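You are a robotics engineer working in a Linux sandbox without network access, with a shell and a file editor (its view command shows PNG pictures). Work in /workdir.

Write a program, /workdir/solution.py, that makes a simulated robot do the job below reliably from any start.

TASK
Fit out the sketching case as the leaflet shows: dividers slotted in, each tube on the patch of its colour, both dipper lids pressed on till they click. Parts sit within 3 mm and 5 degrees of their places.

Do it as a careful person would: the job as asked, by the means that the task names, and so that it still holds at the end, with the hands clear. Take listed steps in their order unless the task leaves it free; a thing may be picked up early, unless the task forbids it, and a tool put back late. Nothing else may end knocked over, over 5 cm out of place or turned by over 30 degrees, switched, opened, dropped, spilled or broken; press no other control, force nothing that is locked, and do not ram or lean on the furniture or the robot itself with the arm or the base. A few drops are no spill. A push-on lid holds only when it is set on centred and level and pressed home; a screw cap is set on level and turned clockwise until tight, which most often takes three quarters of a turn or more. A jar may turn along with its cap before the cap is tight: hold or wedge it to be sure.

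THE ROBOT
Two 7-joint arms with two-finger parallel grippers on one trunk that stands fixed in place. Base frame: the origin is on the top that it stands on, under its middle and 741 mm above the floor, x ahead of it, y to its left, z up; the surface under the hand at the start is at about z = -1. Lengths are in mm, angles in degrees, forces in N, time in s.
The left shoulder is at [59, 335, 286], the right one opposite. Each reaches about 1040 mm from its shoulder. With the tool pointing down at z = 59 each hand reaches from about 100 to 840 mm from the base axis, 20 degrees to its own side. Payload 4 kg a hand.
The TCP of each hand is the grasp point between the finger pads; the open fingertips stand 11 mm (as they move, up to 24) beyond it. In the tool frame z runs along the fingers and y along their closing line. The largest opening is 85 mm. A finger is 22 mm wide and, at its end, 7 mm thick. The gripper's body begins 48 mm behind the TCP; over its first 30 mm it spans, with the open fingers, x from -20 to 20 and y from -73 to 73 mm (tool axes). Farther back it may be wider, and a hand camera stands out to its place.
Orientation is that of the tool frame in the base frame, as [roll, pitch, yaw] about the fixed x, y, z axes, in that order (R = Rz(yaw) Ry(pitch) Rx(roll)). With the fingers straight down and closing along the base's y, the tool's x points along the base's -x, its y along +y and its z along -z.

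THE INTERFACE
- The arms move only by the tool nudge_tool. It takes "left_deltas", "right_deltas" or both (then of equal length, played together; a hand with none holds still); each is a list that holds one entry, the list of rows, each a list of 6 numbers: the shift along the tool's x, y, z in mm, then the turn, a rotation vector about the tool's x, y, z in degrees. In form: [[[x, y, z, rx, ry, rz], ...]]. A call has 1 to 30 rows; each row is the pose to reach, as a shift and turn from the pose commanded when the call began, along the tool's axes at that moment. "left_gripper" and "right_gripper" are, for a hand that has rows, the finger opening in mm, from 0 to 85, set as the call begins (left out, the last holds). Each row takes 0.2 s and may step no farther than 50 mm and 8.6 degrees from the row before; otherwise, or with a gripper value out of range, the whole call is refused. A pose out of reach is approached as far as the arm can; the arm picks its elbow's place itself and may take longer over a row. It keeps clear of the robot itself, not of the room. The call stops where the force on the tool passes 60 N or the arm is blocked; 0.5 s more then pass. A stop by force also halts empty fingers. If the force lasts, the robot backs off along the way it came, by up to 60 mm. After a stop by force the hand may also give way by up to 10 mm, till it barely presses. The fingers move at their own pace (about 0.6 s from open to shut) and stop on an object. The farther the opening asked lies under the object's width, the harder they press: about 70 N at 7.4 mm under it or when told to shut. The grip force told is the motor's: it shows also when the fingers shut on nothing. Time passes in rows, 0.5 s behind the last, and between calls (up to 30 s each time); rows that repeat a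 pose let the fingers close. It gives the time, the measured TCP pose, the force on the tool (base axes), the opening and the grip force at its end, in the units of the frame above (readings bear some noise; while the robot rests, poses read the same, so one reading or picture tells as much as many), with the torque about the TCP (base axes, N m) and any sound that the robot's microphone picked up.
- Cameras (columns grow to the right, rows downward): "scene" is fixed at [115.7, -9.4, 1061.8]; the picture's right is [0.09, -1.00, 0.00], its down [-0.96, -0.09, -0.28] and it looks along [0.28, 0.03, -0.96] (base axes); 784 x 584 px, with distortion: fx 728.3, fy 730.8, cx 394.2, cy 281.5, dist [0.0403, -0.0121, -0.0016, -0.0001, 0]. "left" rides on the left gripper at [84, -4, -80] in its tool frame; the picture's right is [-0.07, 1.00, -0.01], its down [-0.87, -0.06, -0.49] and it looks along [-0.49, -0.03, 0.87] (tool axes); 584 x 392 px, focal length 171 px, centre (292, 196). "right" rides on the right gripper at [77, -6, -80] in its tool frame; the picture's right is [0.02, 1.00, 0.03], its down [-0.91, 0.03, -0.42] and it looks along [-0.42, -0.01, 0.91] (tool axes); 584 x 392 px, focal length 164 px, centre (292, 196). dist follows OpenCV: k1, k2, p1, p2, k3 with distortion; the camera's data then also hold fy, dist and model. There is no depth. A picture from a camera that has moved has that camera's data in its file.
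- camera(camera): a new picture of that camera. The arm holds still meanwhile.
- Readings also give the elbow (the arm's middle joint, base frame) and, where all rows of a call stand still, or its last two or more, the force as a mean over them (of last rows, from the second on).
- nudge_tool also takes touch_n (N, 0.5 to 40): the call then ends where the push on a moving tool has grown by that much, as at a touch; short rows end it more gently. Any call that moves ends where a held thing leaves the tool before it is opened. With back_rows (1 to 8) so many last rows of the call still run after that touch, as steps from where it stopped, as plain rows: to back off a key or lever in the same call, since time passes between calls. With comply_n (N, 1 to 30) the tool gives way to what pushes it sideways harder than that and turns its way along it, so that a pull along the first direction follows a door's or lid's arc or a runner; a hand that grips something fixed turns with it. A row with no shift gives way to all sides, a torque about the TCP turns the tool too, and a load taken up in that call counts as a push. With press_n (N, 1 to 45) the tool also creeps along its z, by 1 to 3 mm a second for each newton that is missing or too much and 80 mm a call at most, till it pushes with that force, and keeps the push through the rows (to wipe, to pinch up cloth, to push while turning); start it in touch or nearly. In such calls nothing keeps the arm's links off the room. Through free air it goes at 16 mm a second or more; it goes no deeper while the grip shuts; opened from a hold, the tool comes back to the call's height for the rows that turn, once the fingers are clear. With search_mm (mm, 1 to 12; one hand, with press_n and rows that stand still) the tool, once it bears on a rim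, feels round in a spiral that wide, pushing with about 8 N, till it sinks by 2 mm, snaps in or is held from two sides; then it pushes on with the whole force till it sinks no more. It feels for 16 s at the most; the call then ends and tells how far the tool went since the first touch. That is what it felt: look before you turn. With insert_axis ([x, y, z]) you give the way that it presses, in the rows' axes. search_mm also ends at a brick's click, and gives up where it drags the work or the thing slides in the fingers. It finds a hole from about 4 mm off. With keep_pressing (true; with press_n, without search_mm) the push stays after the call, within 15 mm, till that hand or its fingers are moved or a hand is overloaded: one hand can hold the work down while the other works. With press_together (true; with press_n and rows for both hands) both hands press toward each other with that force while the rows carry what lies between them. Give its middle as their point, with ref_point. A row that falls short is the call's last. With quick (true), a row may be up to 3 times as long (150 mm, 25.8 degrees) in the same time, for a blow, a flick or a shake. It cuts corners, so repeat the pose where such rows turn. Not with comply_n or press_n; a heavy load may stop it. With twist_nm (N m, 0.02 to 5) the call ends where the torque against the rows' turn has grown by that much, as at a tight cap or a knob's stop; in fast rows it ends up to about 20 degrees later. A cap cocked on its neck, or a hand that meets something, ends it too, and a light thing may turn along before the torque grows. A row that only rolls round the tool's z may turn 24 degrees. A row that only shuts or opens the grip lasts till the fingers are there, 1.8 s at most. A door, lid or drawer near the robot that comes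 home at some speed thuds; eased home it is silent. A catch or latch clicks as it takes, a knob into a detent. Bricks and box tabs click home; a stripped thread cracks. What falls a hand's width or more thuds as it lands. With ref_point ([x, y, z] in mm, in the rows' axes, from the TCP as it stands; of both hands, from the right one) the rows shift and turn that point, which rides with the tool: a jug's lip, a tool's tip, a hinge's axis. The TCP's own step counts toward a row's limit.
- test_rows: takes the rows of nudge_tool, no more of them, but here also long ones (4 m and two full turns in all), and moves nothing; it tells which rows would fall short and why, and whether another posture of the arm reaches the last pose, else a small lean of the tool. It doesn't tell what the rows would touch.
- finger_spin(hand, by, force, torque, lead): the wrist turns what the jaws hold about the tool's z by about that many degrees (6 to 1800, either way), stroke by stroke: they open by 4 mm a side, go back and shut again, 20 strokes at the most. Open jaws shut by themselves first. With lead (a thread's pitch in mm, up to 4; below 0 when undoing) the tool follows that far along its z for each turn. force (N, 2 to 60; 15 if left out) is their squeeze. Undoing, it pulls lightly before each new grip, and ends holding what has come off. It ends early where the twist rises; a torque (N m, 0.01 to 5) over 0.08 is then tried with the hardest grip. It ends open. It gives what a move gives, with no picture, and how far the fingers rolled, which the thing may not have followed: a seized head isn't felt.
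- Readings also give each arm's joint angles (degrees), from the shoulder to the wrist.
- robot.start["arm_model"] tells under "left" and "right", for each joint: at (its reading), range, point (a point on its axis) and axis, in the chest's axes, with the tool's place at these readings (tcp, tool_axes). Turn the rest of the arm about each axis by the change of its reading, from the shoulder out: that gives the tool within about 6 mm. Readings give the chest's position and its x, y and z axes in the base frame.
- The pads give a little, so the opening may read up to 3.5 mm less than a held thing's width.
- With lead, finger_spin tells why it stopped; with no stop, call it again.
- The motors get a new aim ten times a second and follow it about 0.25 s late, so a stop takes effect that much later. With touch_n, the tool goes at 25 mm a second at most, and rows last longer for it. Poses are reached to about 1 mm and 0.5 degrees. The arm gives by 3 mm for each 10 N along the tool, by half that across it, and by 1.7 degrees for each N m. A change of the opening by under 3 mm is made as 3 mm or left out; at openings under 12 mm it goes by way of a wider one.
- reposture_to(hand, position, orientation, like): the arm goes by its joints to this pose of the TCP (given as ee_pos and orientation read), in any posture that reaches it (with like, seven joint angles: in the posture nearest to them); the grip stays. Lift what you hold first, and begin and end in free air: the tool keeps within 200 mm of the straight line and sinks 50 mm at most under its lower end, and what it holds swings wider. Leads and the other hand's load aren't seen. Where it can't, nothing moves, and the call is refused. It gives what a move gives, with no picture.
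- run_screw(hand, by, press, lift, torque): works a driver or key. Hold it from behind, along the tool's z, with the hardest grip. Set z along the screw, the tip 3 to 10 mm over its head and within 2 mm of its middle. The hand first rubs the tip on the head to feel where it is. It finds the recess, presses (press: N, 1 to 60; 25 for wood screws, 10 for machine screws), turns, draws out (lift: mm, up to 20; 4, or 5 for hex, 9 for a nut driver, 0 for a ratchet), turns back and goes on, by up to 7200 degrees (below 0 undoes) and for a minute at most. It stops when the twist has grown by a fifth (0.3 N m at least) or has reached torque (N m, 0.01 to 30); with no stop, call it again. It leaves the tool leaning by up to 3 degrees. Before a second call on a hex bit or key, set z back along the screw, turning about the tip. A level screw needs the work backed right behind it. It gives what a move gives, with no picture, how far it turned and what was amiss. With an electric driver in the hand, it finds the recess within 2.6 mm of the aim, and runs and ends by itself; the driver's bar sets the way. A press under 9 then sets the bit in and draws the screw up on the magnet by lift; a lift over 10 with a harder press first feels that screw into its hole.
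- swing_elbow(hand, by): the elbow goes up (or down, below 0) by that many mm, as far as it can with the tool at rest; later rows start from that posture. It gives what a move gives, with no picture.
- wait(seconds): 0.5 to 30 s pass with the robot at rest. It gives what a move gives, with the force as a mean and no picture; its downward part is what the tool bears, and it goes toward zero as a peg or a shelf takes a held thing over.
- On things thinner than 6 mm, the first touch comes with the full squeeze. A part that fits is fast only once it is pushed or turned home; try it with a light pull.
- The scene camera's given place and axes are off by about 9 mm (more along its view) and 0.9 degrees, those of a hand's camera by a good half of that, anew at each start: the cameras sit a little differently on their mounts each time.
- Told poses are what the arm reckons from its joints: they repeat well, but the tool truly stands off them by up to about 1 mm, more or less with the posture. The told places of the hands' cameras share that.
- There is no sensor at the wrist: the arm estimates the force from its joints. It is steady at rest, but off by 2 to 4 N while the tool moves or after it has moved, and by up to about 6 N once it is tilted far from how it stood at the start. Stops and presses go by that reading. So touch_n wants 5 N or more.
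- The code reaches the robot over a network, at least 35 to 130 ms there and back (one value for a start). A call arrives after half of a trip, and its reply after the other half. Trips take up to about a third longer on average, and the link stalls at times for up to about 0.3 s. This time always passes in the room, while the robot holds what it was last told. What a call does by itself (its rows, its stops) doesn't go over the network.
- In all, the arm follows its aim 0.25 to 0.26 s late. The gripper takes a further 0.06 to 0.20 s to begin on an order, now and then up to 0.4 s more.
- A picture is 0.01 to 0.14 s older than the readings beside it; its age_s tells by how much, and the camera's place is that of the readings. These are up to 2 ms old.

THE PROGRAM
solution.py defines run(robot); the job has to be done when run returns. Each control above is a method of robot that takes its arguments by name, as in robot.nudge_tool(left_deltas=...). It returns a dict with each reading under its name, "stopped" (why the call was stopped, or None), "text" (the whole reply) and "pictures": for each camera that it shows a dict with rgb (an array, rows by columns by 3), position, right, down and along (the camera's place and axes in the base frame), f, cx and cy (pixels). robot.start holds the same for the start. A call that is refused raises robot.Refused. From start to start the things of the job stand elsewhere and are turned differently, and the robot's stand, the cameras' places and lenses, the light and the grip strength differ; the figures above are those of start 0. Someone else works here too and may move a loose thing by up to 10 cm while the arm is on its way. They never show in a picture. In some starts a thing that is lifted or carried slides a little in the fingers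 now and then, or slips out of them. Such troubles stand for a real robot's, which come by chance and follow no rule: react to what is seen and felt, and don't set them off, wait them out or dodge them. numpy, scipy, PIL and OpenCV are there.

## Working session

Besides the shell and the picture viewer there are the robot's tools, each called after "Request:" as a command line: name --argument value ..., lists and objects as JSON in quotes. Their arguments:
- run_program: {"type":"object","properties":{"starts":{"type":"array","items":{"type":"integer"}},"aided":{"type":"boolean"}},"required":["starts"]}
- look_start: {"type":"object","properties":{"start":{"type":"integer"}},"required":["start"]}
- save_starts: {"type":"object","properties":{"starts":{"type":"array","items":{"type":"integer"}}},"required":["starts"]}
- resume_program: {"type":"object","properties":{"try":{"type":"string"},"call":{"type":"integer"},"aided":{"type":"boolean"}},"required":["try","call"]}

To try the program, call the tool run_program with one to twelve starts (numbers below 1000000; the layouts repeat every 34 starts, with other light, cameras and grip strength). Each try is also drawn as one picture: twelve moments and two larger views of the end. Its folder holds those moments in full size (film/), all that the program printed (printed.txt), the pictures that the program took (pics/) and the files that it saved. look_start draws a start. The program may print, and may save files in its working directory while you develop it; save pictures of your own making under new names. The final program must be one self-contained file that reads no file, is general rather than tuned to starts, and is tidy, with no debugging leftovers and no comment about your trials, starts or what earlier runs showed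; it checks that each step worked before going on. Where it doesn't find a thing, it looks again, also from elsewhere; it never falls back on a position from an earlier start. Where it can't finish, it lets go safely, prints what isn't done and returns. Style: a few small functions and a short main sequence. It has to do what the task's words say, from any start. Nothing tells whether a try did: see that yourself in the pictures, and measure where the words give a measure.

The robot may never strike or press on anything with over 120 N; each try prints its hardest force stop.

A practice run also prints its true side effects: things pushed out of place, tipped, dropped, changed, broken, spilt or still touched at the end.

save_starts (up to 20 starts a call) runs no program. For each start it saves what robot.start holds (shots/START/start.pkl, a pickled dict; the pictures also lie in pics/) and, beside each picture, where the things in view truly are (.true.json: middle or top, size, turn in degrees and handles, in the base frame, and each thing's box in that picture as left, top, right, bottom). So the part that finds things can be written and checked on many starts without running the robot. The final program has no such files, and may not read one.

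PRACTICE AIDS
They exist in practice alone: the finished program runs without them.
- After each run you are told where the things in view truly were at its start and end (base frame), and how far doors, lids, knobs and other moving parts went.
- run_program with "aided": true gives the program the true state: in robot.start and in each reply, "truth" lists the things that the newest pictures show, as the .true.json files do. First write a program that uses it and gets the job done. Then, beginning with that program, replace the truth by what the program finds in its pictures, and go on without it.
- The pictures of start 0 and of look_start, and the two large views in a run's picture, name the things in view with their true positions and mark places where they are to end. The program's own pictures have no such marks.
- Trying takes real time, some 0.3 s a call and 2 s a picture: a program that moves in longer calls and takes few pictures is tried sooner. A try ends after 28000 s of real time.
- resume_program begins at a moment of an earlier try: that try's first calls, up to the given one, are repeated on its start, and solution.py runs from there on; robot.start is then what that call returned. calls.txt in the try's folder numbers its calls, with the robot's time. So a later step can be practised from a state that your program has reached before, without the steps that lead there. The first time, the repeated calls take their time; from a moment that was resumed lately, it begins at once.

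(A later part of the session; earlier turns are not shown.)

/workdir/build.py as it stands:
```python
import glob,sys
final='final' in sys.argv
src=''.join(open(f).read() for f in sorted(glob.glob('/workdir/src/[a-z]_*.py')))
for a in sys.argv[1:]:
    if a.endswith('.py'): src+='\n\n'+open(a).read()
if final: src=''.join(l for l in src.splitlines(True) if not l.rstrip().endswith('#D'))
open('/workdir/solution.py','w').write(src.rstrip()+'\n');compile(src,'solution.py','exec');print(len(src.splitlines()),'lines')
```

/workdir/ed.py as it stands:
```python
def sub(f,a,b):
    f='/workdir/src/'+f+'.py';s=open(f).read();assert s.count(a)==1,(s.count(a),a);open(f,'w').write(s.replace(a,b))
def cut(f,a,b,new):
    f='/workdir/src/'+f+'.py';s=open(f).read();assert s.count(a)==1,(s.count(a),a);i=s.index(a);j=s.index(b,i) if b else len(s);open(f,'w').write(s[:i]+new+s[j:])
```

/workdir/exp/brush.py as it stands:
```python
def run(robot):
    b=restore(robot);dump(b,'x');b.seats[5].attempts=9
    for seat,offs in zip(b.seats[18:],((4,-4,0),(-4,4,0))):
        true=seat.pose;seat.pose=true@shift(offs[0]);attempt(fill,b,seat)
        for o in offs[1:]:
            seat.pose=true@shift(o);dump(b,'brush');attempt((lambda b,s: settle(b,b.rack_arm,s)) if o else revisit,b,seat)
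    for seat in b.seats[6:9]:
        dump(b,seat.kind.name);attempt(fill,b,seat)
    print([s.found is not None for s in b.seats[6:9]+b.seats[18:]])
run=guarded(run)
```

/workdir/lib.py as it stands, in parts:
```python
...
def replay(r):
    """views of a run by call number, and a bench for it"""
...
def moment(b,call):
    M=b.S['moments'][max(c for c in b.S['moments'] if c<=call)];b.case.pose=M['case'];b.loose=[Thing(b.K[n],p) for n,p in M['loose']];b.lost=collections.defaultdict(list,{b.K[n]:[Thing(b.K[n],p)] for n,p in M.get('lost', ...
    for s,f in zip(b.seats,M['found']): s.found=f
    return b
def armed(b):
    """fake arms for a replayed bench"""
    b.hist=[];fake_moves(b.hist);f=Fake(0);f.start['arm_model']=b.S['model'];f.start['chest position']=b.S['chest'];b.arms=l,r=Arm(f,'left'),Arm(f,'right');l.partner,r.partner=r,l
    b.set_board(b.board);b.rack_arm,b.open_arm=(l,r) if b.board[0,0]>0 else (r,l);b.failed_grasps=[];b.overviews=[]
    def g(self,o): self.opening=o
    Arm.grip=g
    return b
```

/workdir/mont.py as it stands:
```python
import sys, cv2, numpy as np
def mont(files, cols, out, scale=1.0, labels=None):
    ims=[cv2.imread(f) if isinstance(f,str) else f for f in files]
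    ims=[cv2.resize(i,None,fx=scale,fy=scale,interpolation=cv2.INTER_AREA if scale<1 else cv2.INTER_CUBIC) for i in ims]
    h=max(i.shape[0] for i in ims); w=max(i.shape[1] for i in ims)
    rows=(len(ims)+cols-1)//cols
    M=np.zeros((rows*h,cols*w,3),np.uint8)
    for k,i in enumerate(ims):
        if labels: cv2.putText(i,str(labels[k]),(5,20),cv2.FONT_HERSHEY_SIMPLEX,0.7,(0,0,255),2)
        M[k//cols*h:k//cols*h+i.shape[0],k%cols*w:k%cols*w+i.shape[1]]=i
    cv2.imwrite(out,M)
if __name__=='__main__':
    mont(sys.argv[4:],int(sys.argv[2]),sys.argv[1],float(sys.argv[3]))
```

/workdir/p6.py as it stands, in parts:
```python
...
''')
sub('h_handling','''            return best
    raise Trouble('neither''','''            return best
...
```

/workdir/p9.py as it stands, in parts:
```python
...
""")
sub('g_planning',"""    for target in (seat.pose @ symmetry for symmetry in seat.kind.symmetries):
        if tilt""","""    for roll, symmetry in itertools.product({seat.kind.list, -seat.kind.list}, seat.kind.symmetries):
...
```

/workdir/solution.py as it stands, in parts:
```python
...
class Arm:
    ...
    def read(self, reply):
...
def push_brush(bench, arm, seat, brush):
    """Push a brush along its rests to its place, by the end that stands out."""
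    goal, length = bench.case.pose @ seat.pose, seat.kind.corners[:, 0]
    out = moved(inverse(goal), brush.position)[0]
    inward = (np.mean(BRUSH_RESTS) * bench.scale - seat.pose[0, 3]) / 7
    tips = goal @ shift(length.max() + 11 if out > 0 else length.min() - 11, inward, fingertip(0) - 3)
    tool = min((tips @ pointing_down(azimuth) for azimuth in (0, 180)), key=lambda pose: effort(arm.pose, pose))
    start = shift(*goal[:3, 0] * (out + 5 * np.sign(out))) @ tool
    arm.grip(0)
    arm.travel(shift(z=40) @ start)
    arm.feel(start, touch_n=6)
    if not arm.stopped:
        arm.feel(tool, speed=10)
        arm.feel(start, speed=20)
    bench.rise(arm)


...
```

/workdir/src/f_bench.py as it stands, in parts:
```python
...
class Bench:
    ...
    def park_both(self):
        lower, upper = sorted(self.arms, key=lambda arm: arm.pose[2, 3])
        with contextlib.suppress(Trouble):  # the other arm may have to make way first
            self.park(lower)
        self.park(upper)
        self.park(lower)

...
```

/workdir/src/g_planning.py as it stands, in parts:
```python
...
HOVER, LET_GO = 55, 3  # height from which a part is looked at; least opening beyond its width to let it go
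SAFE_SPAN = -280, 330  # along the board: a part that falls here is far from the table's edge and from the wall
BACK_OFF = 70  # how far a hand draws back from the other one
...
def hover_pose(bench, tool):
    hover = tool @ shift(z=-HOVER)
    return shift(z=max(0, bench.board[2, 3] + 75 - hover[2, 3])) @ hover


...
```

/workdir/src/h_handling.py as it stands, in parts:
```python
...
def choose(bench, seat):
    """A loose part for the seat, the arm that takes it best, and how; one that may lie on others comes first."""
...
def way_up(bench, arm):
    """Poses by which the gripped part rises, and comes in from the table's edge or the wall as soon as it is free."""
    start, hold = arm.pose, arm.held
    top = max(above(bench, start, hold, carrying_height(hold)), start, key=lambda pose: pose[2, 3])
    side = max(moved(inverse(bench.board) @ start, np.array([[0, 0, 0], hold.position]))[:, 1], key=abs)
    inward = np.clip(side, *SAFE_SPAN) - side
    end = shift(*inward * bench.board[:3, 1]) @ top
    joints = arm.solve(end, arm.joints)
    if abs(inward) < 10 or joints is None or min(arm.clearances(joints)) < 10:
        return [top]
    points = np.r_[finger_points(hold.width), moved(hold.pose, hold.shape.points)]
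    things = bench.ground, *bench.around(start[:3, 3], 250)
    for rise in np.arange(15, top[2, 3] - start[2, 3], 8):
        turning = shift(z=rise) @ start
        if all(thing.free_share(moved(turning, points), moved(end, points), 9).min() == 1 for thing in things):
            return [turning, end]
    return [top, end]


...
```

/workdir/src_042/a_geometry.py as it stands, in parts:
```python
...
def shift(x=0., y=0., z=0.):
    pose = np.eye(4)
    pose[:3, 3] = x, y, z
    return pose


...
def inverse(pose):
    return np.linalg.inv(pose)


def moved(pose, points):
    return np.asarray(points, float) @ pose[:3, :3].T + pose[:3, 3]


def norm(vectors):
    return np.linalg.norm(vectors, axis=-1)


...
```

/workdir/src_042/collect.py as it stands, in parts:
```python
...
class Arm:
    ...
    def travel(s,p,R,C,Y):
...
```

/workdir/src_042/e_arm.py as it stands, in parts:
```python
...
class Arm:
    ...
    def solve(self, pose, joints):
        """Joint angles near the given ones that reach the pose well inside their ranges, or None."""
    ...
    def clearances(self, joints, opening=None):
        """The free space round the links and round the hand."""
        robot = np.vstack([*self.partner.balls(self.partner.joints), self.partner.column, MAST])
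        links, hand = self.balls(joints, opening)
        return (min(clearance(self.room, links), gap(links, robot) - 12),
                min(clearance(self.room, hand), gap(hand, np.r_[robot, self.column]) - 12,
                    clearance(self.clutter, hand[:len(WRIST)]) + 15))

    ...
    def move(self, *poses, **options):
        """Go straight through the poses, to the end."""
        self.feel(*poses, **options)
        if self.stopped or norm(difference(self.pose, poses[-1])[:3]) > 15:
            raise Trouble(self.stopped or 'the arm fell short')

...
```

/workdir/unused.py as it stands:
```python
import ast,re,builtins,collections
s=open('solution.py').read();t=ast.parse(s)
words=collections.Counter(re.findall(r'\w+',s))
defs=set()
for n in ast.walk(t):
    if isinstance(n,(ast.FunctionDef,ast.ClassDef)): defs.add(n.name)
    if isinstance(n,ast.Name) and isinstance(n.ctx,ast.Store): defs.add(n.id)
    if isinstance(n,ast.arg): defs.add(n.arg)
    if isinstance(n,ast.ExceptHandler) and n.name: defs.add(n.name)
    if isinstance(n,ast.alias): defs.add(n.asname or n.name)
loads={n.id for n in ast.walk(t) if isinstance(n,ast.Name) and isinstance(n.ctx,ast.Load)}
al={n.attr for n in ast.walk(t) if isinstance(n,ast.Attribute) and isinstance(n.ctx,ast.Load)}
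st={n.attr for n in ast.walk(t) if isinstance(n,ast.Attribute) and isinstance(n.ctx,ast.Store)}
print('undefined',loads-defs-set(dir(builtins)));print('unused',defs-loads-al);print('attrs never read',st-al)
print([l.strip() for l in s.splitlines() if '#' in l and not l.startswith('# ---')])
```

```bash
cd /workdir && cat src/e_arm.py
```

```text
# ---------------------------------------------------------------- the arms

WRIST = np.array([[0, 0, -310, 52], [0, 0, -255, 46], [0, 0, -205, 46], [0, 0, -160, 46], [0, 0, -110, 40],
                  [45, 0, -185, 45], [92, -4, -92, 26]], float)  # balls round the wrist and camera: x, y, z, radius
LINK_RADII = 62, 61, 60, 59, 62, 76, 58, 52, 50, 49, 52  # from the shoulder to the wrist
MAST = np.array([[0, 0, 10, 55], [30, 0, 70, 60], *([20 - z / 4, 0, z, 45] for z in range(130, 900, 50))])
JOINT_STIFFNESS, TOOL_GIVE = 1.28e6, .3  # N mm per radian, mm per N
FINGER = Shape([('black', [(x, y, z) for x in (-half, half) for y, z in outline]) for half, outline in (
    (11, [(0, 0), (7, 0), (7, -37), (0, -37)]), (7, [(7.1, -.5), (11.5, -4), (13.5, -8), (14, -30)]),
    (15, [(14.1, -30), (33, -42), (7, -42)]))])


def pointing_down(azimuth, lean=0.):
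    """The tool's attitude with its camera on the side of that azimuth, leaning toward the camera."""
    return turn(z=azimuth) @ turn(y=-lean) @ turn(x=180)


def finger_points(opening, finger=FINGER.points):
    """Points on the outside of the fingers and their links, in the tool's frame."""
    knuckle = box([-15, 15], [61.5 + .14 * opening], [-63, -72])
    points = np.r_[finger + [0, opening / 2, fingertip(opening)], knuckle]
    return np.r_[points, points * [1, -1, 1]]


def gap(balls, others):
    return (norm(balls[:, None, :3] - others[:, :3]) - balls[:, None, 3] - others[:, 3]).min()


def clearance(thing, balls):
    return (thing.distance(balls[:, :3]) - balls[:, 3]).min()


class Arm:
    """One arm: its readings, its model, and moves that keep clear of the room and of the other arm."""

    def __init__(self, robot, name):
        self.robot, self.name, self.side, self.lens = robot, name, 1 if name == 'left' else -1, Lens()
        self.model = {key: np.array(value, float) for key, value in robot.start['arm_model'][name].items()}
        self.chest = np.array(robot.start['chest position'])
        self.shoulder = self.chest + self.model['point'][0]
        self.column = np.array([[*self.shoulder[:2], z, 50] for z in range(0, 300, 35)])
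        self.room = self.clutter = self.partner = self.held = None
        self.clicked = False
        self.read(robot.start)

    def read(self, reply):
        def own(key):
            return np.array(reply[f'{self.name}_{key}'], float)
        self.pose = shift(*own('ee_pos'))
        self.pose[:3, :3] = Rotation.from_euler('xyz', own('orientation'), degrees=True).as_matrix()
        self.joints, self.force = own('joint angles'), own('contact_force')
        self.torque = own('ft_torque')  #D
        self.opening, self.squeeze = float(own('width')), float(own('finger_force'))
        self.stopped = reply['stopped']
        self.clicked |= 'snap' in reply.get('heard', '')
        trace(self, reply)  #D

    def hand(self):
        return Thing(gripper(round(self.opening)), self.pose)

    def view_from(self, reply):
        return View(reply['pictures'][self.name], self.lens, self.hand())

    def picture(self):
        reply = self.robot.camera(camera=self.name)
        view = self.view_from(reply); record(self, view, reply); return view  #D
        return self.view_from(reply)

    def chain(self, joints):
        """The tool's pose, and a point on each joint's axis with its direction."""
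        pose, points, axes = shift(*self.chest), [], []
        for point, axis, angle in zip(self.model['point'], self.model['axis'], joints - self.model['at']):
            points.append(moved(pose, point))
            axes.append(pose[:3, :3] @ axis)
            pose = pose @ about(point, axis * angle)
        tool = shift(*self.model['tcp'])
        tool[:3, :3] = self.model['tool_axes'].T
        return pose @ tool, np.array(points), np.array(axes)

    def solve(self, pose, joints):
        """Joint angles near the given ones that reach the pose well inside their ranges, or None."""
        mobility = np.array([1, 1, .2, 1, .7, 1, 1])
        for _ in range(20):
            tool, points, axes = self.chain(joints)
            error = np.r_[pose[:3, 3] - tool[:3, 3], 300 * np.radians(rotvec(pose @ inverse(tool)))]
            if norm(error) < .5:
                joints = wrap(joints)
                low, high = self.model['range'].T
                return joints if (joints > low + [4, 4, 4, 16, 4, 4, 4]).all() and (joints < high - 4).all() else None
            jacobian = np.r_[np.cross(axes, tool[:3, 3] - points).T, 300 * axes.T] * mobility
            step = jacobian.T @ np.linalg.solve(jacobian @ jacobian.T + 50 * np.eye(6), error)
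            joints = joints + np.degrees(mobility * step) * min(1, .5 / abs(step).max())
        return None

    def balls(self, joints, opening=None):
        """Balls that cover the arm's links, and balls that cover the hand and what it holds."""
        tool, points, _ = self.chain(joints)
        links = np.c_[np.r_[np.linspace(points[1], points[3], 8)[2:-1], np.linspace(points[3], points[5], 6)], LINK_RADII]
        fine = finger_points(opening or self.opening, FINGER.corners)
        if self.held:
            fine = np.r_[fine, moved(self.held.pose, self.held.shape.corners)]
        return links, np.c_[moved(tool, np.r_[WRIST[:, :3], fine]), np.r_[WRIST[:, 3], np.zeros(len(fine))]]

    def clearances(self, joints, opening=None):
        """The free space round the links and round the hand."""
        robot = np.vstack([*self.partner.balls(self.partner.joints), self.partner.column, MAST])
        links, hand = self.balls(joints, opening)
        return (min(clearance(self.room, links), gap(links, robot) - 12),
                min(clearance(self.room, hand), gap(hand, np.r_[robot, self.column]) - 12,
                    clearance(self.clutter, hand[:len(WRIST)]) + 15))

    def postures(self, pose, margin, opening=None):
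        """Joint angles that reach the pose with that much free space round the hand, the best first."""
        azimuth = heading(moved(pose, WRIST[0, :3]) - self.shoulder)
        upright = turn(*swing(pose[:3, 2], -UP)) @ pose
        roll, cramped = self.side * wrap(azimuth - heading(upright[:, 0])), []
        for twist in (0, 15, -20, 35, -40, 55):
            joints = self.solve(pose, np.array([.8 * twist - self.side * azimuth, 35, twist, 100, 0, 45, roll]))
            if joints is not None:
                links, hand = self.clearances(joints, opening)
                if hand < margin:
                    return
                if links > 28:
                    yield joints
                elif links > 5:
                    cramped.append((-links, joints))
        yield from (joints for _, joints in cheapest(cramped))

    def posture(self, pose, margin=15, opening=None):
        return next(self.postures(pose, margin, opening), None)

    def is_near(self, point):
        """Whether the arm has reach to spare for working straight down on a point."""
        return norm((point - self.shoulder)[:2]) < 640

    def reaches(self, pose):
        """Whether the arm can come straight down to a pose."""
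        return all(self.posture(shift(z=rise) @ pose) is not None for rise in (0, 55))

    def crossings(self, start):
        """The upright posture that an arm has to pass if it is folded back over its shoulder, as a list."""
        return [np.array([start[2] / 2 + 25 * self.side, 0, start[2] / 2, 95, 0, 85, start[6] / 2])] * int(start[1] < -14)

    def way_is_free(self, *stops):
        def free_space(joints):
            return np.r_[self.clearances(joints), clearance(self.clutter, self.balls(joints)[1])]
        given = stops[0], *self.crossings(stops[0]), stops[-1]
        needed = np.min([free_space(joints) - 2 for joints in given] + [(25, 15, 5)], 0)
        return all((free_space(joints) > needed).all() for a, b in zip(stops, stops[1:])
                   for joints in np.linspace(a, b, int(abs(b - a).max() / 6) + 3))

    def raised(self, joints):
        higher = self.solve(shift(z=90) @ self.chain(joints)[0], joints)
        return joints if higher is None else higher

    def routes(self, goal):
        """Ways to a posture: the direct one, from above, by places over the middle of the work, by random detours."""
        yield [*self.crossings(self.joints), goal]
        up, over = self.raised(self.joints), self.raised(goal)
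        yield from ([(up + over) / 2, goal], [up, over, goal])
        for place in ((0, 60, 170), (-60, -120, 170), (-60, 0, 260), (-60, 120, 380), (0, -150, 380)):
            point = moved(self.room.pose, place)
            hub = self.posture(shift(*point) @ pointing_down(heading(point - self.shoulder)))
            if hub is not None:
                first, last = np.r_[hub[:6], self.joints[6]], np.r_[hub[:6], goal[6]]
                yield from ([(first + last) / 2, goal], [first, last, goal], [up, first, last, over, goal])
        chance, (low, high) = np.random.default_rng(0), self.model['range'].T
        for spread in np.linspace(3, 25, 80):
            stop = self.joints + chance.uniform(0, 1, 7) * (goal - self.joints) + chance.normal(0, spread, 7)
            yield [np.clip(stop, low + 8, high - 8), goal]

    def visit(self, pose, margin=15):
        """Go through free air to a pose; tells whether there was a way."""
        for joints in itertools.islice(self.postures(pose, margin), 3):
            if abs(joints - self.joints).max() < 12 and self.way_is_free(self.joints, joints):
                self.move(pose)
                return True
            free = (route for route in self.routes(joints) if self.way_is_free(self.joints, *route))
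            if any(self.follow(route, pose) for route in itertools.islice(free, 3)):
                return True
        return False

    def follow(self, route, pose):
        """Go along a route to its pose, in legs that leave the robot no choice of way; tells whether it agreed to."""
        *stops, goal = (joints for a, b in zip([self.joints, *route], route)
                        for joints in np.linspace(a, b, int(abs(b - a).max() / 130) + 2)[1:])
        return all(self.reposture(self.chain(stop)[0], stop) for stop in stops) and self.reposture(pose, goal)

    def travel(self, pose, margin=15):
        if not self.visit(pose, margin):
            raise Trouble('the arm has no free way there')

    def reposture(self, pose, joints):
        """Go by the joints to a pose; tells whether the robot agreed to."""
        angles = Rotation.from_matrix(pose[:3, :3]).as_euler('xyz', degrees=True)
        try:
            self.read(self.robot.reposture_to(hand=self.name, position=pose[:3, 3].tolist(),
                                              orientation=angles.tolist(), like=joints.tolist()))
        except self.robot.Refused:
            log('refused', joints.round(), moved(inverse(self.room.pose), pose[:3, 3]).round(), np.round(self.clearances(joints)), str(__import__('sys').exc_info()[1])[:200])  #D
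            return False
        if self.stopped:
            raise Trouble(self.stopped)
        return True

    def play(self, rows, **options):
        try:
            self.read(self.robot.nudge_tool(**{self.name + '_deltas': [np.array(rows).tolist()]}, **options))
        except self.robot.Refused as refusal:
            raise Trouble(f'the move was refused: {refusal}') from refusal

    def feel(self, *poses, speed=200., **options):
        """Go straight through the poses, as far as the tool gets."""
        rows = []
        for start, goal in zip((self.pose, *poses), poses):
            step = difference(start, goal)
            count = min(int(max(norm(step[:3]) / (.2 * speed), norm(step[3:]) / 8)) + 1, 29 // len(poses))
            rows += [difference(self.pose, nudged(start, step * (k + 1) / count)) for k in range(count)]
        self.play(rows + rows[-1:], **options)
        if not self.held and 'left the tool' in (self.stopped or ''):  # the fingers had only borne on something
            self.feel(poses[-1], speed=speed, **options)

    def move(self, *poses, **options):
        """Go straight through the poses, to the end."""
        self.feel(*poses, **options)
        if self.stopped or norm(difference(self.pose, poses[-1])[:3]) > 15:
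            raise Trouble(self.stopped or 'the arm fell short')

    def bear(self, force):
        """Push down by about that much more, aiming so that the arm's give doesn't shove the tool sideways."""
        tool, points, axes = self.chain(self.joints)
        levers = np.cross(axes, tool[:3, 3] - points)
        self.feel(shift(*-force * (levers[:, 2] @ levers / JOINT_STIFFNESS + TOOL_GIVE * UP)) @ self.pose, speed=15)

    def grip(self, opening):
        self.play(np.zeros((1, 6)), **{self.name + '_gripper': float(np.clip(opening, 0, 85))})

    def look(self, target, distance, azimuth, lean=0., spread=(0, 30, -30, 60, -60, 100, -100, 140, -140)):
        """A picture of a point from about that side, as a list that is empty if no such pose is in reach."""
        for extra in spread:
            pose = shift(*target) @ pointing_down(azimuth + extra, lean) @ shift(.17 * distance - 80, 0, 80 - distance)
            if self.visit(pose, 20):
                return [self.picture()]
        return []
```

```bash
cd /workdir && cat lib.py | head -80; ls runs | tail -30; cat exp/state.py | cut -c1-300 | head -40; cat src/z_debug.py src/b_zdebug.py | cut -c1-250
```

```text
import os;os.environ["OPENBLAS_NUM_THREADS"]="1"
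import pickle,glob,sys,time
from mont import mont
for f in sorted(glob.glob('/workdir/src/[a-z]_*.py')): exec(compile(open(f).read(),f,'exec'))
np.set_printoptions(suppress=True,precision=2,linewidth=200)
def data(s):
    f=sorted(glob.glob(f'/workdir/runs/0[01]*_start{s}/views.pkl'))[-1]
    D=pickle.load(open(f,'rb'));D['lens']={h:Lens() for h in ('left','right')};D['V']=[]
    for v in D['views']:
        T=shift(*v['p']);T[:3,:3]=v['R'];w=View(v,D['lens'][v['hand']],Thing(gripper(round(v['w'])),T));w.tag=v['tag'];w.hand=v['hand'];D['V'].append(w)
    return D
STARTS=[0,1,2,3,4,5,6,7,8,9,10,11,12,13,19,24]
def draw(view,things,s=2,crop=None,reach=1.5,others=(),size=None):
    pts=[]
    for t in things:
        o=Outline(t,view,reach,others)
        pts+=[(p,(0,255,0) if st>.5 and abs(off)<.7 else (0,0,255)) for p,off,st in zip(o.pixels,o.offset,o.strength)]
    x0,y0,x1,y1=0,0,584,300
    if crop:
        c=view.project(things[0].position);x0,y0=int(c[0]-crop),int(c[1]-crop);x1,y1=x0+2*crop,y0+2*crop
    M=np.float32([[s,0,s*(.5-x0)-.5],[0,s,s*(.5-y0)-.5]])
    im=cv2.warpAffine((view.rgb*view.lens.balance).clip(0,255).astype(np.uint8)[:,:,::-1],M,(int(s*(x1-x0)),int(s*(y1-y0))),flags=cv2.INTER_CUBIC)
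    for p,c in pts:
        q=np.round(M@[*p,1]).astype(int);cv2.circle(im,tuple(int(a) for a in q),1 if s>2.5 else 0,c,-1)
    return im
def plane(v,T,ra,rb,res,tick=10,gain=1.):
    A=np.arange(*ra,res);B=np.arange(*rb,res);AA,BB=np.meshgrid(A,B)
    P=moved(T,np.stack([AA,BB,0*AA],-1))
    vs=v if isinstance(v,list) else [v]
    im=np.mean([w.colours(w.project(P)) for w in vs],0)
    im=(im*gain).clip(0,255).astype(np.uint8)[:,:,::-1].copy()
    if not tick: return im
    for t in range(int(np.ceil(ra[0]/tick))*tick,int(ra[1]),tick):
        u=int(round((t-ra[0])/res));cv2.putText(im,str(t),(u-10,12),0,.35,(0,255,255))
        for t2 in range(int(np.ceil(rb[0]/tick))*tick,int(rb[1]),tick): cv2.circle(im,(u,int(round((t2-rb[0])/res))),1,(255,255,0),-1)
    for t in range(int(np.ceil(rb[0]/tick))*tick,int(rb[1]),tick):
        u=int(round((t-rb[0])/res));cv2.putText(im,str(t),(2,u+4),0,.35,(0,255,255))
    return im
def caldata(s,f='cal2.pkl'):
    D=data(s);cal=pickle.load(open('/workdir/'+f,'rb'));D['case']={};D['sc']={}
    for h in ('left','right'):
        T,sc,m,w=cal[s,h];D['lens'][h].mount=m;D['lens'][h].balance=np.float32(np.array([185,180,170])/w);D['case'][h]=T;D['sc'][h]=sc
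    D['rack'],D['loose']=('left','right') if abs(D['yaw'])<90 else ('right','left')
    return D
def dimrows(make,dims,scale,shape):
    """displacement (n,3,k) of the shape's samples per unit of each dim"""
    base=make(**dims);W=[]
    J=np.zeros((len(shape.points),3,len(dims)))
    dS=[[ (np.array(b[1],float)-np.array(a[1],float))/.01*scale for a,b in zip(base,make(**{**dims,k:dims[k]+.01}))] for k in dims]
    for i,(o,p,d) in enumerate(zip(shape.owner,shape.points,shape.along)):
        C=shape.hulls[o].points;t=(C-p)@d;on=norm(C-p-t[:,None]*d)<1e-4
        a=np.flatnonzero(on&(t<0))[0];b=np.flatnonzero(on&(t>0))[0];f=-t[a]/(t[b]-t[a])
        J[i]=np.array([s[o][a]*(1-f)+s[o][b]*f for s in dS]).T
    return J
def fitdims(make,dims,jobs,reaches,sig=2.,cal=False,fixed=()):
    """jobs: dicts with pose, scale, views, leeway, others"""
    d0=np.array(list(dims.values()),float);dims=dict(dims);K=len(dims)
    sg=np.array([1e-4 if k in fixed else sig for k in dims])
    for reach in reaches:
        H=np.diag(1/sg**2);g=-(np.array(list(dims.values()))-d0)/sg**2;back=[];per=[]
        for j in jobs:
            sh=Shape(make(**dims),j['scale']);th=Thing(sh,j['pose']);J=dimrows(make,dims,j['scale'],sh);j['thing']=th
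            O=[Outline(th,v,reach,j.get('others',())) for v in j['views']]
            A=np.vstack([np.c_[sensitivity(th.pose,o.points,o.gradients()),-sensitivity(o.view.pose,o.points,o.gradients()),(o.gradients()*(o.points-th.position)).sum(1)] for o in O])[:,:13 if cal else 6]
            B=np.vstack([np.einsum('nj,njk->nk',o.gradients()@th.pose[:3,:3],J[o.index]) for o in O])
            r=np.concatenate([o.offset for o in O]);w=np.concatenate([o.length*o.strength*(.3+.7*o.match)/(1+(o.offset/max(.3,reach/5))**2) for o in O])
            N=inverse((A.T*w)@A+np.diag(1/np.square(j['leeway'])));AB=(A.T*w)@B;Ar=(A.T*w)@r
            Hj=(B.T*w)@B-AB.T@N@AB;gj=(B.T*w)@r-AB.T@N@Ar;H+=Hj;g+=gj;back.append((N,AB,Ar));per.append(np.linalg.solve(Hj+np.diag(1/sg**2),gj));j['mad']=np.median(abs(r[w>.1]))
        dd=np.linalg.solve(H,g);dims={k:v+x for (k,v),x in zip(dims.items(),dd)}
        for j,(N,AB,Ar) in zip(jobs,back):
            st=N@(Ar-AB@dd);j['pose']=nudged(j['pose'],st)
            if cal: L=j['views'][0].lens;L.mount=nudged(L.mount,st[6:]);j['scale']*=1+st[12]
    print(' '.join('%s=%.2f(%.2f)'%(k,v,s) for (k,v),s in zip(dims.items(),np.std(per,0))))
    return dims
def aimed(v,p,half,px=300):
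    """the view re-aimed at a point, upright"""
    d=unit(p-v.pose[:3,3]);r=unit(np.cross(d,UP));T=shift(*p);T[:3,:3]=np.transpose([r,np.cross(d,r),d])
    return plane(v,T,(-half,half),(-half,half),2*half/px,0,1.15)
def truths(s):
    import json
034_start166
034_start169
035_start161
036_start307
036_start308
036_start314
036_start315
036_start317
036_start318
036_start319
036_start321
036_start326
036_start329
036_start330
036_start334
037_start334
038_start408
038_start409
038_start410
038_start411
038_start412
038_start413
038_start414
038_start415
038_start416
038_start417
038_start418
038_start419
040_start410
041_start410

def restore(robot):
    import base64
    S=pickle.loads(base64.b64decode('gASVJxgAAAAAAAB9lCiMBW1vZGVslH2UKIwEbGVmdJR9lCiMAmF0lF2UKEfAKR64UeuFH0dAEJmZmZmZmkfAO5HrhR64UkdAV9euFHrhSEc//1wo9cKPXEdAVDrhR64Ue0dAZJdcKPXCj2WMBXJhbmdllF2UKF2UKEfAZeAAAAAAAEdAZeAAAAAAAGVdlChHwF+AAAAAAABHQF+AAAAAAABlXZQoR8Bl4AAAAAAAR0Bl4AAAAAAAZV2UKEdAAAAAAAAAAEd
    robot.start['arm_model']=S['model'];robot.start['chest position']=S['chest']
    b=Bench.__new__(Bench);b.arms=l,r=Arm(robot,'left'),Arm(robot,'right');l.partner,r.partner=r,l
    b.scale=sc=S['scale'];b.set_board(S['board']);b.case=Thing(Shape(empty_case(),sc),S['case']);b.ground=Thing(Shape(GROUND,sc),b.board);b.seats=leaflet(sc)
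    b.K=K={x.kind.name:x.kind for x in b.seats};b.loose=[Thing(K[n],p) for n,p in S.get('loose',())]
    for x,f in zip(b.seats,S.get('found',())): x.found=f
    b.rack_arm,b.open_arm=(l,r) if b.board[0,0]>0 else (r,l);b.lost=collections.defaultdict(list,{K[n]:[Thing(K[n],p)] for n,p in S.get('lost',{}).items()});b.failed_grasps=[];b.overviews=[]
    for a in b.arms: a.lens.mount,a.lens.balance=S['lens'][a.name]
    STATE['calls']=0
    return b
def guarded(f):  #D
    def g(robot):  #D
        try: f(robot)  #D
        except Exception as e:  #D
            import traceback; log(traceback.format_exc()); print('CRASH', repr(e))  #D
    return g  #D
run = guarded(run)  #D
import pickle, time, re  #D
np.set_printoptions(suppress=True, precision=2, linewidth=250)  #D
LOG, SEEN, STATE = [], [], {}  #D
def log(*a):  #D
    if not LOG: LOG.append(open('log.txt', 'w'))  #D
    print(*[re.sub(r' +', ' ', str(np.round(x, 2) if isinstance(x, (float, np.floating)) else x)) for x in a], file=LOG[0], flush=True)  #D
def trace(arm, reply):  #D
    STATE['reply'] = reply  #D
    if reply['t'] > 0: STATE['calls'] = STATE.get('calls', 0) + 1  #D
    known = ('left', 'right', 'chest', 'text', 'pictures', 'stopped', 'truth', 'arm_model', 'stops so', 'hardest')  #D
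    extra = {k: v for k, v in reply.items() if k != 't' and not k.startswith(known)}  #D
    at = arm.pose if arm.room is None else inverse(arm.room.pose) @ arm.pose  #D
    log('   .', STATE.get('calls'), arm.name[0], 't', reply['t'], at[:3, 3], 'az', heading(at[:, 0]), swing(-UP, at[:3, 2])[:2], 'F', arm.force, 'M', arm.torque, 'w', arm.opening, arm.squeeze, 'J', arm.joints.round().astype(int), (arm.stopped or '').
def record(arm, view, reply):  #D
    STATE['truth'] = reply.get('truth', [])  #D
    STATE['calls'] = view.number = STATE.get('calls', 0) + 1  #D
    if not arm: SEEN.append(dict(n=view.number, hand='scene', held=None, truth=[]))  #D
    else: SEEN.append(dict(n=view.number, hand=arm.name, tool=arm.pose, w=arm.opening, truth=STATE['truth'], held=arm.held and (arm.held.shape.name, arm.held.pose)))  #D
    log('   . %d' % view.number, 'picture' if arm else 'scene')  #D
    save()  #D
def told(part, frame):  #D
    p = inverse(frame) @ part.pose  #D
    s = '%s %s yaw %.1f tilt %s support %.2f' % (part.shape.name, p[:3, 3].round(1), heading(p[:, 0]), swing(UP, p[:3, 2])[:2].round(1), part.support)  #D
    return s  #D
def dump(bench, name):  #D
    log('====', name, 'call', STATE['calls'], 'cpu', time.process_time(), 'MB', __import__('resource').getrusage(0).ru_maxrss // 1024)  #D
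    STATE['bench'] = bench  #D
    STATE.setdefault('moments', {})[STATE['calls']] = dict(case=bench.case.pose, loose=[(p.shape.name, p.pose) for p in bench.loose], found=[s.found for s in bench.seats], lost={k.name: p[-1].pose for k, p in bench.lost.items() if p})  #D
    save()  #D
def save():  #D
    bench = STATE.get('bench')  #D
    if bench: start = bench.arms[0].robot.start  #D
    if bench: pickle.dump(dict(seen=SEEN, moments=STATE['moments'], model=start['arm_model'], chest=start['chest position'], scale=bench.scale, board=bench.board, case=bench.case.pose, lens={a.name: (a.lens.mount, a.lens.balance) for a in bench.arms}
def true_one(kind, pose):  #D
    near = [t for t in STATE['truth'] if all(w in t['name'] for w in kind.name.split()) and 'centre' in t]  #D
    return min(near, key=lambda t: norm(t['centre'] - pose[:3, 3]), default=None)  #D
def true_hold(arm, pose):  #D
    t = true_one(arm.held.shape, pose)  #D
    if t: log('truehold', arm.held.shape.name, (t['centre'] - pose[:3, 3]) @ arm.pose[:3, :3], 'tilt', t.get('tilt'), norm(swing(pose[:3, 2], UP)))  #D
def true_seat(bench, seat):  #D
    pose = bench.case.pose @ seat.pose; t = true_one(seat.kind, pose)  #D
    if t: log('trueseat', seat.kind.name, (t['centre'] - pose[:3, 3]) @ pose[:3, :3], 'yaw', (t.get('yaw', 0) - heading(pose[:, 0]) + 45) % 90 - 45, 'tilt', t.get('tilt'))  #D
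def true_miss(part):  #D
    t = true_one(part.shape, part.pose)  #D
    return t and 'true %s tilt %s' % ((t['centre'] - part.position).round(), t.get('tilt'))  #D
def sabotage(bench, arm, stops): pass  #D
```

```bash
cd /workdir && cat > t94.py <<'EOF'
from lib import *
for r in sys.argv[1:]:
    b=armed(moment(replay(r),min(replay(r).S['moments'])));out=[]
    for part in list(b.loose):
        x,y=moved(inverse(b.board),part.position)[:2]
        if -300<y<345: continue
        keep=list(b.loose)
        try:
            if y>0: b.loose=[p for p in b.loose if p.shape.family!='divider' or p is part]
            b.park_both();seat=next(s for s in b.seats if s.kind is part.shape);b.loose=[p for p in b.loose if p.shape is not part.shape or p is part]
            for s in b.seats: s.found=s.pose if s.kind.family=='divider' and y<0 else None
            _,arm,plan=choose(b,seat);b.loose=[p for p in b.loose if p is not part];arm.opening=plan.opening;arm.travel(hover_pose(b,plan.tool),2);arm.move(plan.tool);arm.held=plan.grasp.hold;arm.opening=arm.held.width
            w=way_up(b,arm);s='%s %s %d,%d: '%(part.shape.name[:5],arm.name[0],x,y)+' '.join('%d/%d/%d'%tuple((inverse(b.board)@(p-arm.pose))[:3,3]) for p in w)
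            if len(w)==1:
                end=shift(*(np.clip(y,*SAFE_SPAN)-y)*b.board[:3,1])@w[0];j=arm.solve(end,arm.joints);s+=' ('+str(None if j is None else np.round(arm.clearances(j)))+')'
            out.append(s);arm.move(w[-1])
        except Trouble as t: out.append('%s %d,%d TROUBLE %s'%(part.shape.name,x,y,t))
        for a in b.arms: a.held=None
        b.loose=keep
    print(r,'; '.join(out),flush=True)
EOF
ls runs/038*/state.pkl runs/036*/state.pkl; python3 t94.py 038_start410 038_start419 038_start416 036_start307 036_start308
```

```text
runs/036_start307/state.pkl
runs/036_start308/state.pkl
runs/036_start314/state.pkl
runs/036_start315/state.pkl
runs/036_start317/state.pkl
runs/036_start318/state.pkl
runs/036_start319/state.pkl
runs/036_start321/state.pkl
runs/036_start326/state.pkl
runs/036_start329/state.pkl
runs/036_start330/state.pkl
runs/036_start334/state.pkl
runs/038_start410/state.pkl
runs/038_start413/state.pkl
runs/038_start416/state.pkl
runs/038_start419/state.pkl
038_start410 green r 65,-327: 0/0/15 0/77/71; blue  l -164,-339: 0/0/47 0/98/71; red t r 199,-342: 0/0/82 ([107.  -5.]); yello r -102,-348: 0/0/15 0/68/71; white r -16,-356: 0/0/15 0/76/71; dippe l -197,-326: 0/0/47 0/46/57
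038_start419 blue  l -171,-359: 0/0/15 0/124/71; red t r 129,-352: 0/0/15 0/84/71; yello l -90,-323: 0/0/23 0/86/71; soap r 191,-354: 0/0/70 ([131.  -6.])
038_start416 short r 28,360: 0/0/23 0/-28/84; blue  l -39,-361: 0/0/15 0/81/69; red t l 192,-316: 0/0/80 ([66.  1.]); yello l 50,-346: 0/0/15 0/71/69; white l -103,-324: 0/0/15 0/87/69
036_start307 short l 27,357: 0/0/23 0/-25/82; green l -208,-309: 0/0/15 0/29/80; red t r -88,-311: 0/0/15 0/75/70; yello r -25,-302: 0/0/15 0/64/70; tape r -163,-391: 0/0/15 0/120/69; white r 87,-333: 0/0/23 0/72/70
036_start308 short l 30,379: 0/0/23 0/-47/85; green r 65,-327: 0/0/15 0/76/71; blue  l -163,-339: 0/0/47 0/98/71; red t r 199,-342: 0/0/83 ([105.  -5.]); yello r -102,-348: 0/0/15 0/68/71; white r -16,-356: 0/0/23 0/76/71; dippe l -196,-326: 0/0/47 0/46/57
```

```bash
cd /workdir && python3 - <<'EOF'
from ed import *
sub('g_planning', "SAFE_SPAN = -280, 330  # along the board: a part that falls here is far from the table's edge and from the wall",
 "SAFE_AREA = (-300, -280), (130, 330)  # round the board: a part that falls here is far from table's edge, leaflet and wall")
sub('h_handling', """    side = max(moved(inverse(bench.board) @ start, np.array([[0, 0, 0], hold.position]))[:, 1], key=abs)
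    inward = np.clip(side, *SAFE_SPAN) - side
    end = shift(*inward * bench.board[:3, 1]) @ top
    joints = arm.solve(end, arm.joints)
    if abs(inward) < 10 or""", """    place = max(moved(inverse(bench.board) @ start, np.array([[0, 0, 0], hold.position]))[:, :2], key=norm)
    inward = np.clip(place, *SAFE_AREA) - place
    end = shift(*bench.board[:3, :2] @ inward) @ top
    joints = arm.solve(end, arm.joints)
    if norm(inward) < 10 or""")
EOF
sed -i 's/np.clip(y,\*SAFE_SPAN)/np.clip(y,-280,330)/' t94.py; python3 t94.py 038_start410 038_start419 038_start416 038_start413 036_start314 036_start315 036_start317 036_start318 036_start319 036_start321 036_start326 036_start329 036_start330 036_start334 && python3 build.py exp/state.py exp/brush.py
```

```text
038_start410 green r 65,-327: 0/0/15 0/77/71; blue  l -164,-339: 0/0/47 0/98/71; red t r 199,-342: 0/0/15 -32/82/82; yello r -102,-348: 0/0/15 0/68/71; white r -16,-356: 0/0/15 0/76/71; dippe l -197,-326: 0/0/47 0/46/57
038_start419 blue  l -171,-359: 0/0/15 0/124/71; red t r 129,-352: 0/0/15 -13/84/71; yello l -90,-323: 0/0/23 0/86/71; soap r 191,-354: 0/0/39 -61/74/70
038_start416 short r 28,360: 0/0/23 0/-28/84; blue  l -39,-361: 0/0/15 0/81/69; red t l 192,-316: 0/0/15 -62/36/80; yello l 50,-346: 0/0/15 0/71/69; white l -103,-324: 0/0/15 0/87/69
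038_start413 
036_start314 short r 28,360: 0/0/23 0/-29/82; blue  l -41,-361: 0/0/15 0/81/70; red t l 191,-317: 0/0/15 -61/37/81; yello l 49,-346: 0/0/15 0/71/70; white l -104,-324: 0/0/15 0/88/70
036_start315 short l 29,362: 0/0/23 0/-30/83; green r 142,-332: 0/0/15 -12/52/70; blue  l -209,-354: 0/0/23 0/74/82; red t r 50,-322: 0/0/15 0/42/70; yello r -18,-347: 0/0/15 0/107/70; white r -75,-318: 0/0/15 0/77/71
036_start317 short l 29,367: 0/0/23 0/-35/83; green r 11,-404: 0/0/23 0/127/82; blue  l -174,-358: 0/0/15 0/122/70; red t r 126,-353: 0/0/15 -9/86/71; yello l -93,-322: 0/0/23 0/85/70; soap r 187,-356: 0/0/39 -57/76/69; white r -2,-314: 0/0/15 0/61/70
036_start318 short l 31,357: 0/0/23 0/-26/82; green r 29,-329: 0/0/15 0/88/69; blue  r -193,-386: 0/0/80 (None); red t r 125,-346: 0/0/15 0/66/69; lid r -108,-345: 0/0/15 0/65/57; white r -35,-315: 0/0/15 0/73/69
036_start319 short l 29,371: 0/0/23 0/-39/84; green r 71,-320: 0/0/23 0/40/72; blue  r -180,-323: 0/0/23 0/81/72; yello r -74,-329: 0/0/15 0/49/71; tape r -216,-401: 0/0/70 (None); white r -7,-327: 0/0/15 0/88/72
036_start321 short divider 31,381 TROUBLE the arm has no free way there; green tube -156,-317 TROUBLE the arm has no free way there; red t r -24,-325: 0/0/15 0/45/71; yello r 73,-337: 0/0/15 0/57/71; tape r 190,-306: 0/0/15 -65/27/70; white r -81,-364: 0/0/23 0/103/71
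036_start326 short l 30,380: 0/0/22 0/-48/86; green r 40,-349: 0/0/15 0/110/71; blue  r -101,-316: 0/0/15 0/36/70; red t r -24,-345: 0/0/15 0/103/70; yello r 128,-324: 0/0/15 0/44/70; white l -197,-308: 0/0/15 0/16/71
036_start329 short l 22,358: 0/0/23 0/-27/80; green r -22,-331: 0/0/15 0/51/70; blue  l -209,-354: 0/0/23 0/115/82; red t r 192,-362: 0/0/15 -33/110/82; yello r 68,-345: 0/0/23 0/105/70; lid r -86,-327: 0/0/15 0/47/58
036_start330 short l 29,384: 0/0/31 0/-52/89; green r 64,-343: 0/0/15 0/63/71; blue  r -86,-344: 0/0/15 0/109/71; red t r -26,-327: 0/0/15 0/91/71; yello r -188,-365: 0/0/72 (None); white r 137,-341: 0/0/15 0/101/72
036_start334 short l 28,359: 0/0/23 0/-28/83; green r -7,-338: 0/0/15 0/98/69; yello r -84,-309: 0/0/15 0/29/69; tape r -135,-346: 0/0/15 0/66/57; spong r 132,-396: 0/0/15 -3/118/68; white r 83,-310: 0/0/39 0/30/69
2054 lines
```

```bash
cd /workdir && grep -h TROUBLE runs/036_start321/log.txt | head; cat runs/036_start321/printed.txt | tail -3
```

```text
TROUBLE brush the fingers shut on something else
The case is fitted out.
```

Request:
resume_program --try "038_start410" --call 290 --aided true

```text
start 410: the program ran to its end; ended at 930 s after 298 calls; force stops 0; side effects: none; picture: runs/043_start410/film.png
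truly, at the start (base frame, mm): long divider middle [470.0, 179.0, 29.0], turned -5.0 degrees; long divider middle [473.0, 216.0, 29.0], turned 175.0 degrees; short divider middle [477.0, 257.0, 29.0], turned -5.0 degrees; short divider middle [480.0, 298.0, 29.0], turned -5.0 degrees; short divider middle [484.0, 338.0, 29.0], turned -5.0 degrees; short divider middle [487.0, 378.0, 29.0], turned -5.0 degrees; yellow gouache tube middle [295.0, -334.0, 22.0], turned -10.0 degrees; red gouache tube middle [596.0, -354.0, 17.0], turned 112.0 degrees; blue gouache tube middle [233.0, -321.0, 22.0], turned 144.0 degrees; green gouache tube middle [463.0, -328.0, 22.0], turned -135.0 degrees; white gouache tube middle [380.0, -349.0, 22.0], turned 48.0 degrees; water dipper middle [202.0, -305.0, 26.0], turned -73.0 degrees; travel brush middle [326.0, 318.0, 24.0], turned 85.0 degrees; water dipper middle [213.0, -246.0, 26.0], turned -18.0 degrees; travel brush middle [275.0, 322.0, 24.0], turned 85.0 degrees; round sponge middle [527.0, -262.0, 23.0]
truly, at the end (base frame, mm): long divider middle [426.0, 4.0, 27.0], turned -95.0 degrees; long divider middle [371.0, 8.0, 27.0], turned 85.0 degrees; short divider middle [445.0, -79.0, 27.0], turned -5.0 degrees; short divider middle [449.0, -25.0, 27.0], turned -5.0 degrees; short divider middle [454.0, 28.0, 27.0], turned -5.0 degrees; short divider middle [486.0, 358.0, 18.0], turned -5.0 degrees; yellow gouache tube middle [295.0, -334.0, 22.0], turned -10.0 degrees; red gouache tube middle [597.0, -354.0, 16.0], turned 113.0 degrees; blue gouache tube middle [482.0, -1.0, 28.0], turned -93.0 degrees; green gouache tube middle [478.0, -55.0, 28.0], turned -94.0 degrees; white gouache tube middle [473.0, -110.0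, 28.0], turned -94.0 degrees; water dipper middle [202.0, -305.0, 26.0], turned -73.0 degrees; travel brush middle [351.0, 10.0, 35.0], turned -95.0 degrees; water dipper middle [213.0, -246.0, 26.0], turned -18.0 degrees; travel brush middle [330.0, 11.0, 35.0], turned -95.0 degrees; round sponge middle [527.0, -262.0, 23.0]
[True, True, True, True, True]
```

```bash
cd /workdir && grep -E "^(====|SEAT|trueseat|TROUBLE|down|CRASH)" runs/043_start410/log.txt | cut -c1-150
```

```text
==== x call 0 cpu 1.37 MB 96
down brush [-0.16 0.26 0.8 -0.26 -0.19 0.09] short 0.87
SEAT brush [-0.16 -0.07 1.55 0. 0.86 0.01] support 0.6 empty 0.0
trueseat brush [ 0.07 -0.47 0.69] yaw -0.49 tilt 1
==== brush call 28 cpu 4.09 MB 136
SEAT brush [ 8.56 -0.17 1.29 0. 1.01 -0.13] support 0.61 empty 0.0
trueseat brush [ 7.98 -0.36 0.76] yaw -0.49 tilt 1
SEAT brush [ 1.46 -0.1 1.09 -0.02 1.26 0.1 ] support 0.59 empty 0.0
trueseat brush [ 1.75 -1. -0.32] yaw -0.46 tilt 1
==== brush call 44 cpu 5.4 MB 136
SEAT brush [-2.73 -0.49 0.68 0.02 1.08 -0.2 ] support 0.55 empty 0.0
trueseat brush [-2.44 -1.71 -0.16] yaw -0.42 tilt 1
SEAT brush [ 0.94 -0.36 0.92 -0.02 1.2 0.12] support 0.54 empty 0.0
trueseat brush [ 0.02 -1.3 -0.12] yaw -0.46 tilt 1
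down brush [ 0. -3.33 9.15 -0.02 -0.08 0.02] short 0.33
SEAT brush [ 1.71 0.39 1.19 -0. 0.78 0.08] support 0.59 empty 0.0
trueseat brush [ 0.99 0.44 -0.38] yaw -0.52 tilt 28
SEAT brush [ 1.24 0.32 0.78 -0. 0.54 0.19] support 0.59 empty 0.0
trueseat brush [ 1.03 0.52 -0.44] yaw -0.55 tilt 30
==== brush call 105 cpu 13.23 MB 144
SEAT brush [-6.62 0.41 0.79 0.02 0.74 0.02] support 0.63 empty 0.0
trueseat brush [-7.15 0.68 -0.35] yaw -0.51 tilt 30
SEAT brush [ 1.03 0.31 0.77 -0. 0.33 0.2 ] support 0.6 empty 0.0
trueseat brush [1.02 0.06 0.44] yaw -0.46 tilt 30
==== brush call 121 cpu 14.66 MB 144
SEAT brush [ 4.86 0.23 0.91 -0.02 0.46 0.14] support 0.49 empty 0.0
trueseat brush [ 5.41 -0.34 0.53] yaw -0.46 tilt 30
SEAT brush [ 0.94 0.25 0.94 -0. 0.52 0.12] support 0.52 empty 0.0
trueseat brush [ 1.84 -0.51 -0.3 ] yaw -0.46 tilt 30
==== white tube call 141 cpu 16.16 MB 144
down white tube [ -1.07 0.84 9.93 -0.04 -11.89 1.54] short 0.12
SEAT white tube [ 1.11 -2.9 0.09 3.07 -0.19 -1.7 ] support 0.37 empty 0.0
trueseat white tube [ 2.24 -3.42 3.21] yaw -0.42 tilt 7
SEAT white tube [ 0.08 -0.77 0.56 0.77 -0.1 -0.45] support 0.42 empty 0.0
trueseat white tube [ 0.7 -1.68 3.23] yaw 0.56 tilt 7
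==== green tube call 195 cpu 21.81 MB 154
down green tube [ -0.85 1.48 9.88 0.07 -11.49 0.83] short -0.17
SEAT green tube [-0.83 1.36 1.1 -4.24 0.27 0.4 ] support 0.43 empty 0.0
trueseat green tube [-0.1 1.52 3.62] yaw -0.46 tilt 7
SEAT green tube [ 0.65 -0.47 0.31 -5.36 -0.51 1.88] support 0.52 empty 0.0
trueseat green tube [ 1.11 -0.52 3.49] yaw 0.55 tilt 7
==== blue tube call 238 cpu 28.33 MB 166
down blue tube [ -1.16 0.43 10.16 0.11 -11.76 1.5 ] short 0.2
SEAT blue tube [-0.58 -3.27 0.89 6.15 -0.55 -1.88] support 0.6 empty 0.0
trueseat blue tube [ 0.2 -4.64 3.44] yaw -1.48 tilt 7
SEAT blue tube [-0.97 1.35 0.74 3.8 -0.25 -0.54] support 0.61 empty 0.0
trueseat blue tube [0.5 0.48 3.03] yaw 0.51 tilt 7
SEAT blue tube [-0.26 0.75 0.54 3.45 -0.1 0.06] support 0.62 empty 0.0
trueseat blue tube [ 0.9 -0.39 3.15] yaw 1.52 tilt 7
```

```bash
cd /workdir && python3 - <<'EOF'
from ed import *
sub('i_job', "length.max() + 11 if out > 0 else length.min() - 11", "length.max() + 10 if out > 0 else length.min() - 12")
EOF
python3 build.py final && python3 unused.py | head -3; awk 'length>130' solution.py; python3 -c "import ast;ast.parse(open('solution.py').read())"; python3 -m pyflakes solution.py 2>&1 | head; cp -r src src_044; grep -n "^   \. " runs/043_start410/log.txt | sed -n '/ 150 /,/ 162 /p' | cut -c1-140 | head -20
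```

```text
1934 lines
undefined set()
unused {'run', '_'}
attrs never read set()
python3.13: No module named pyflakes
```

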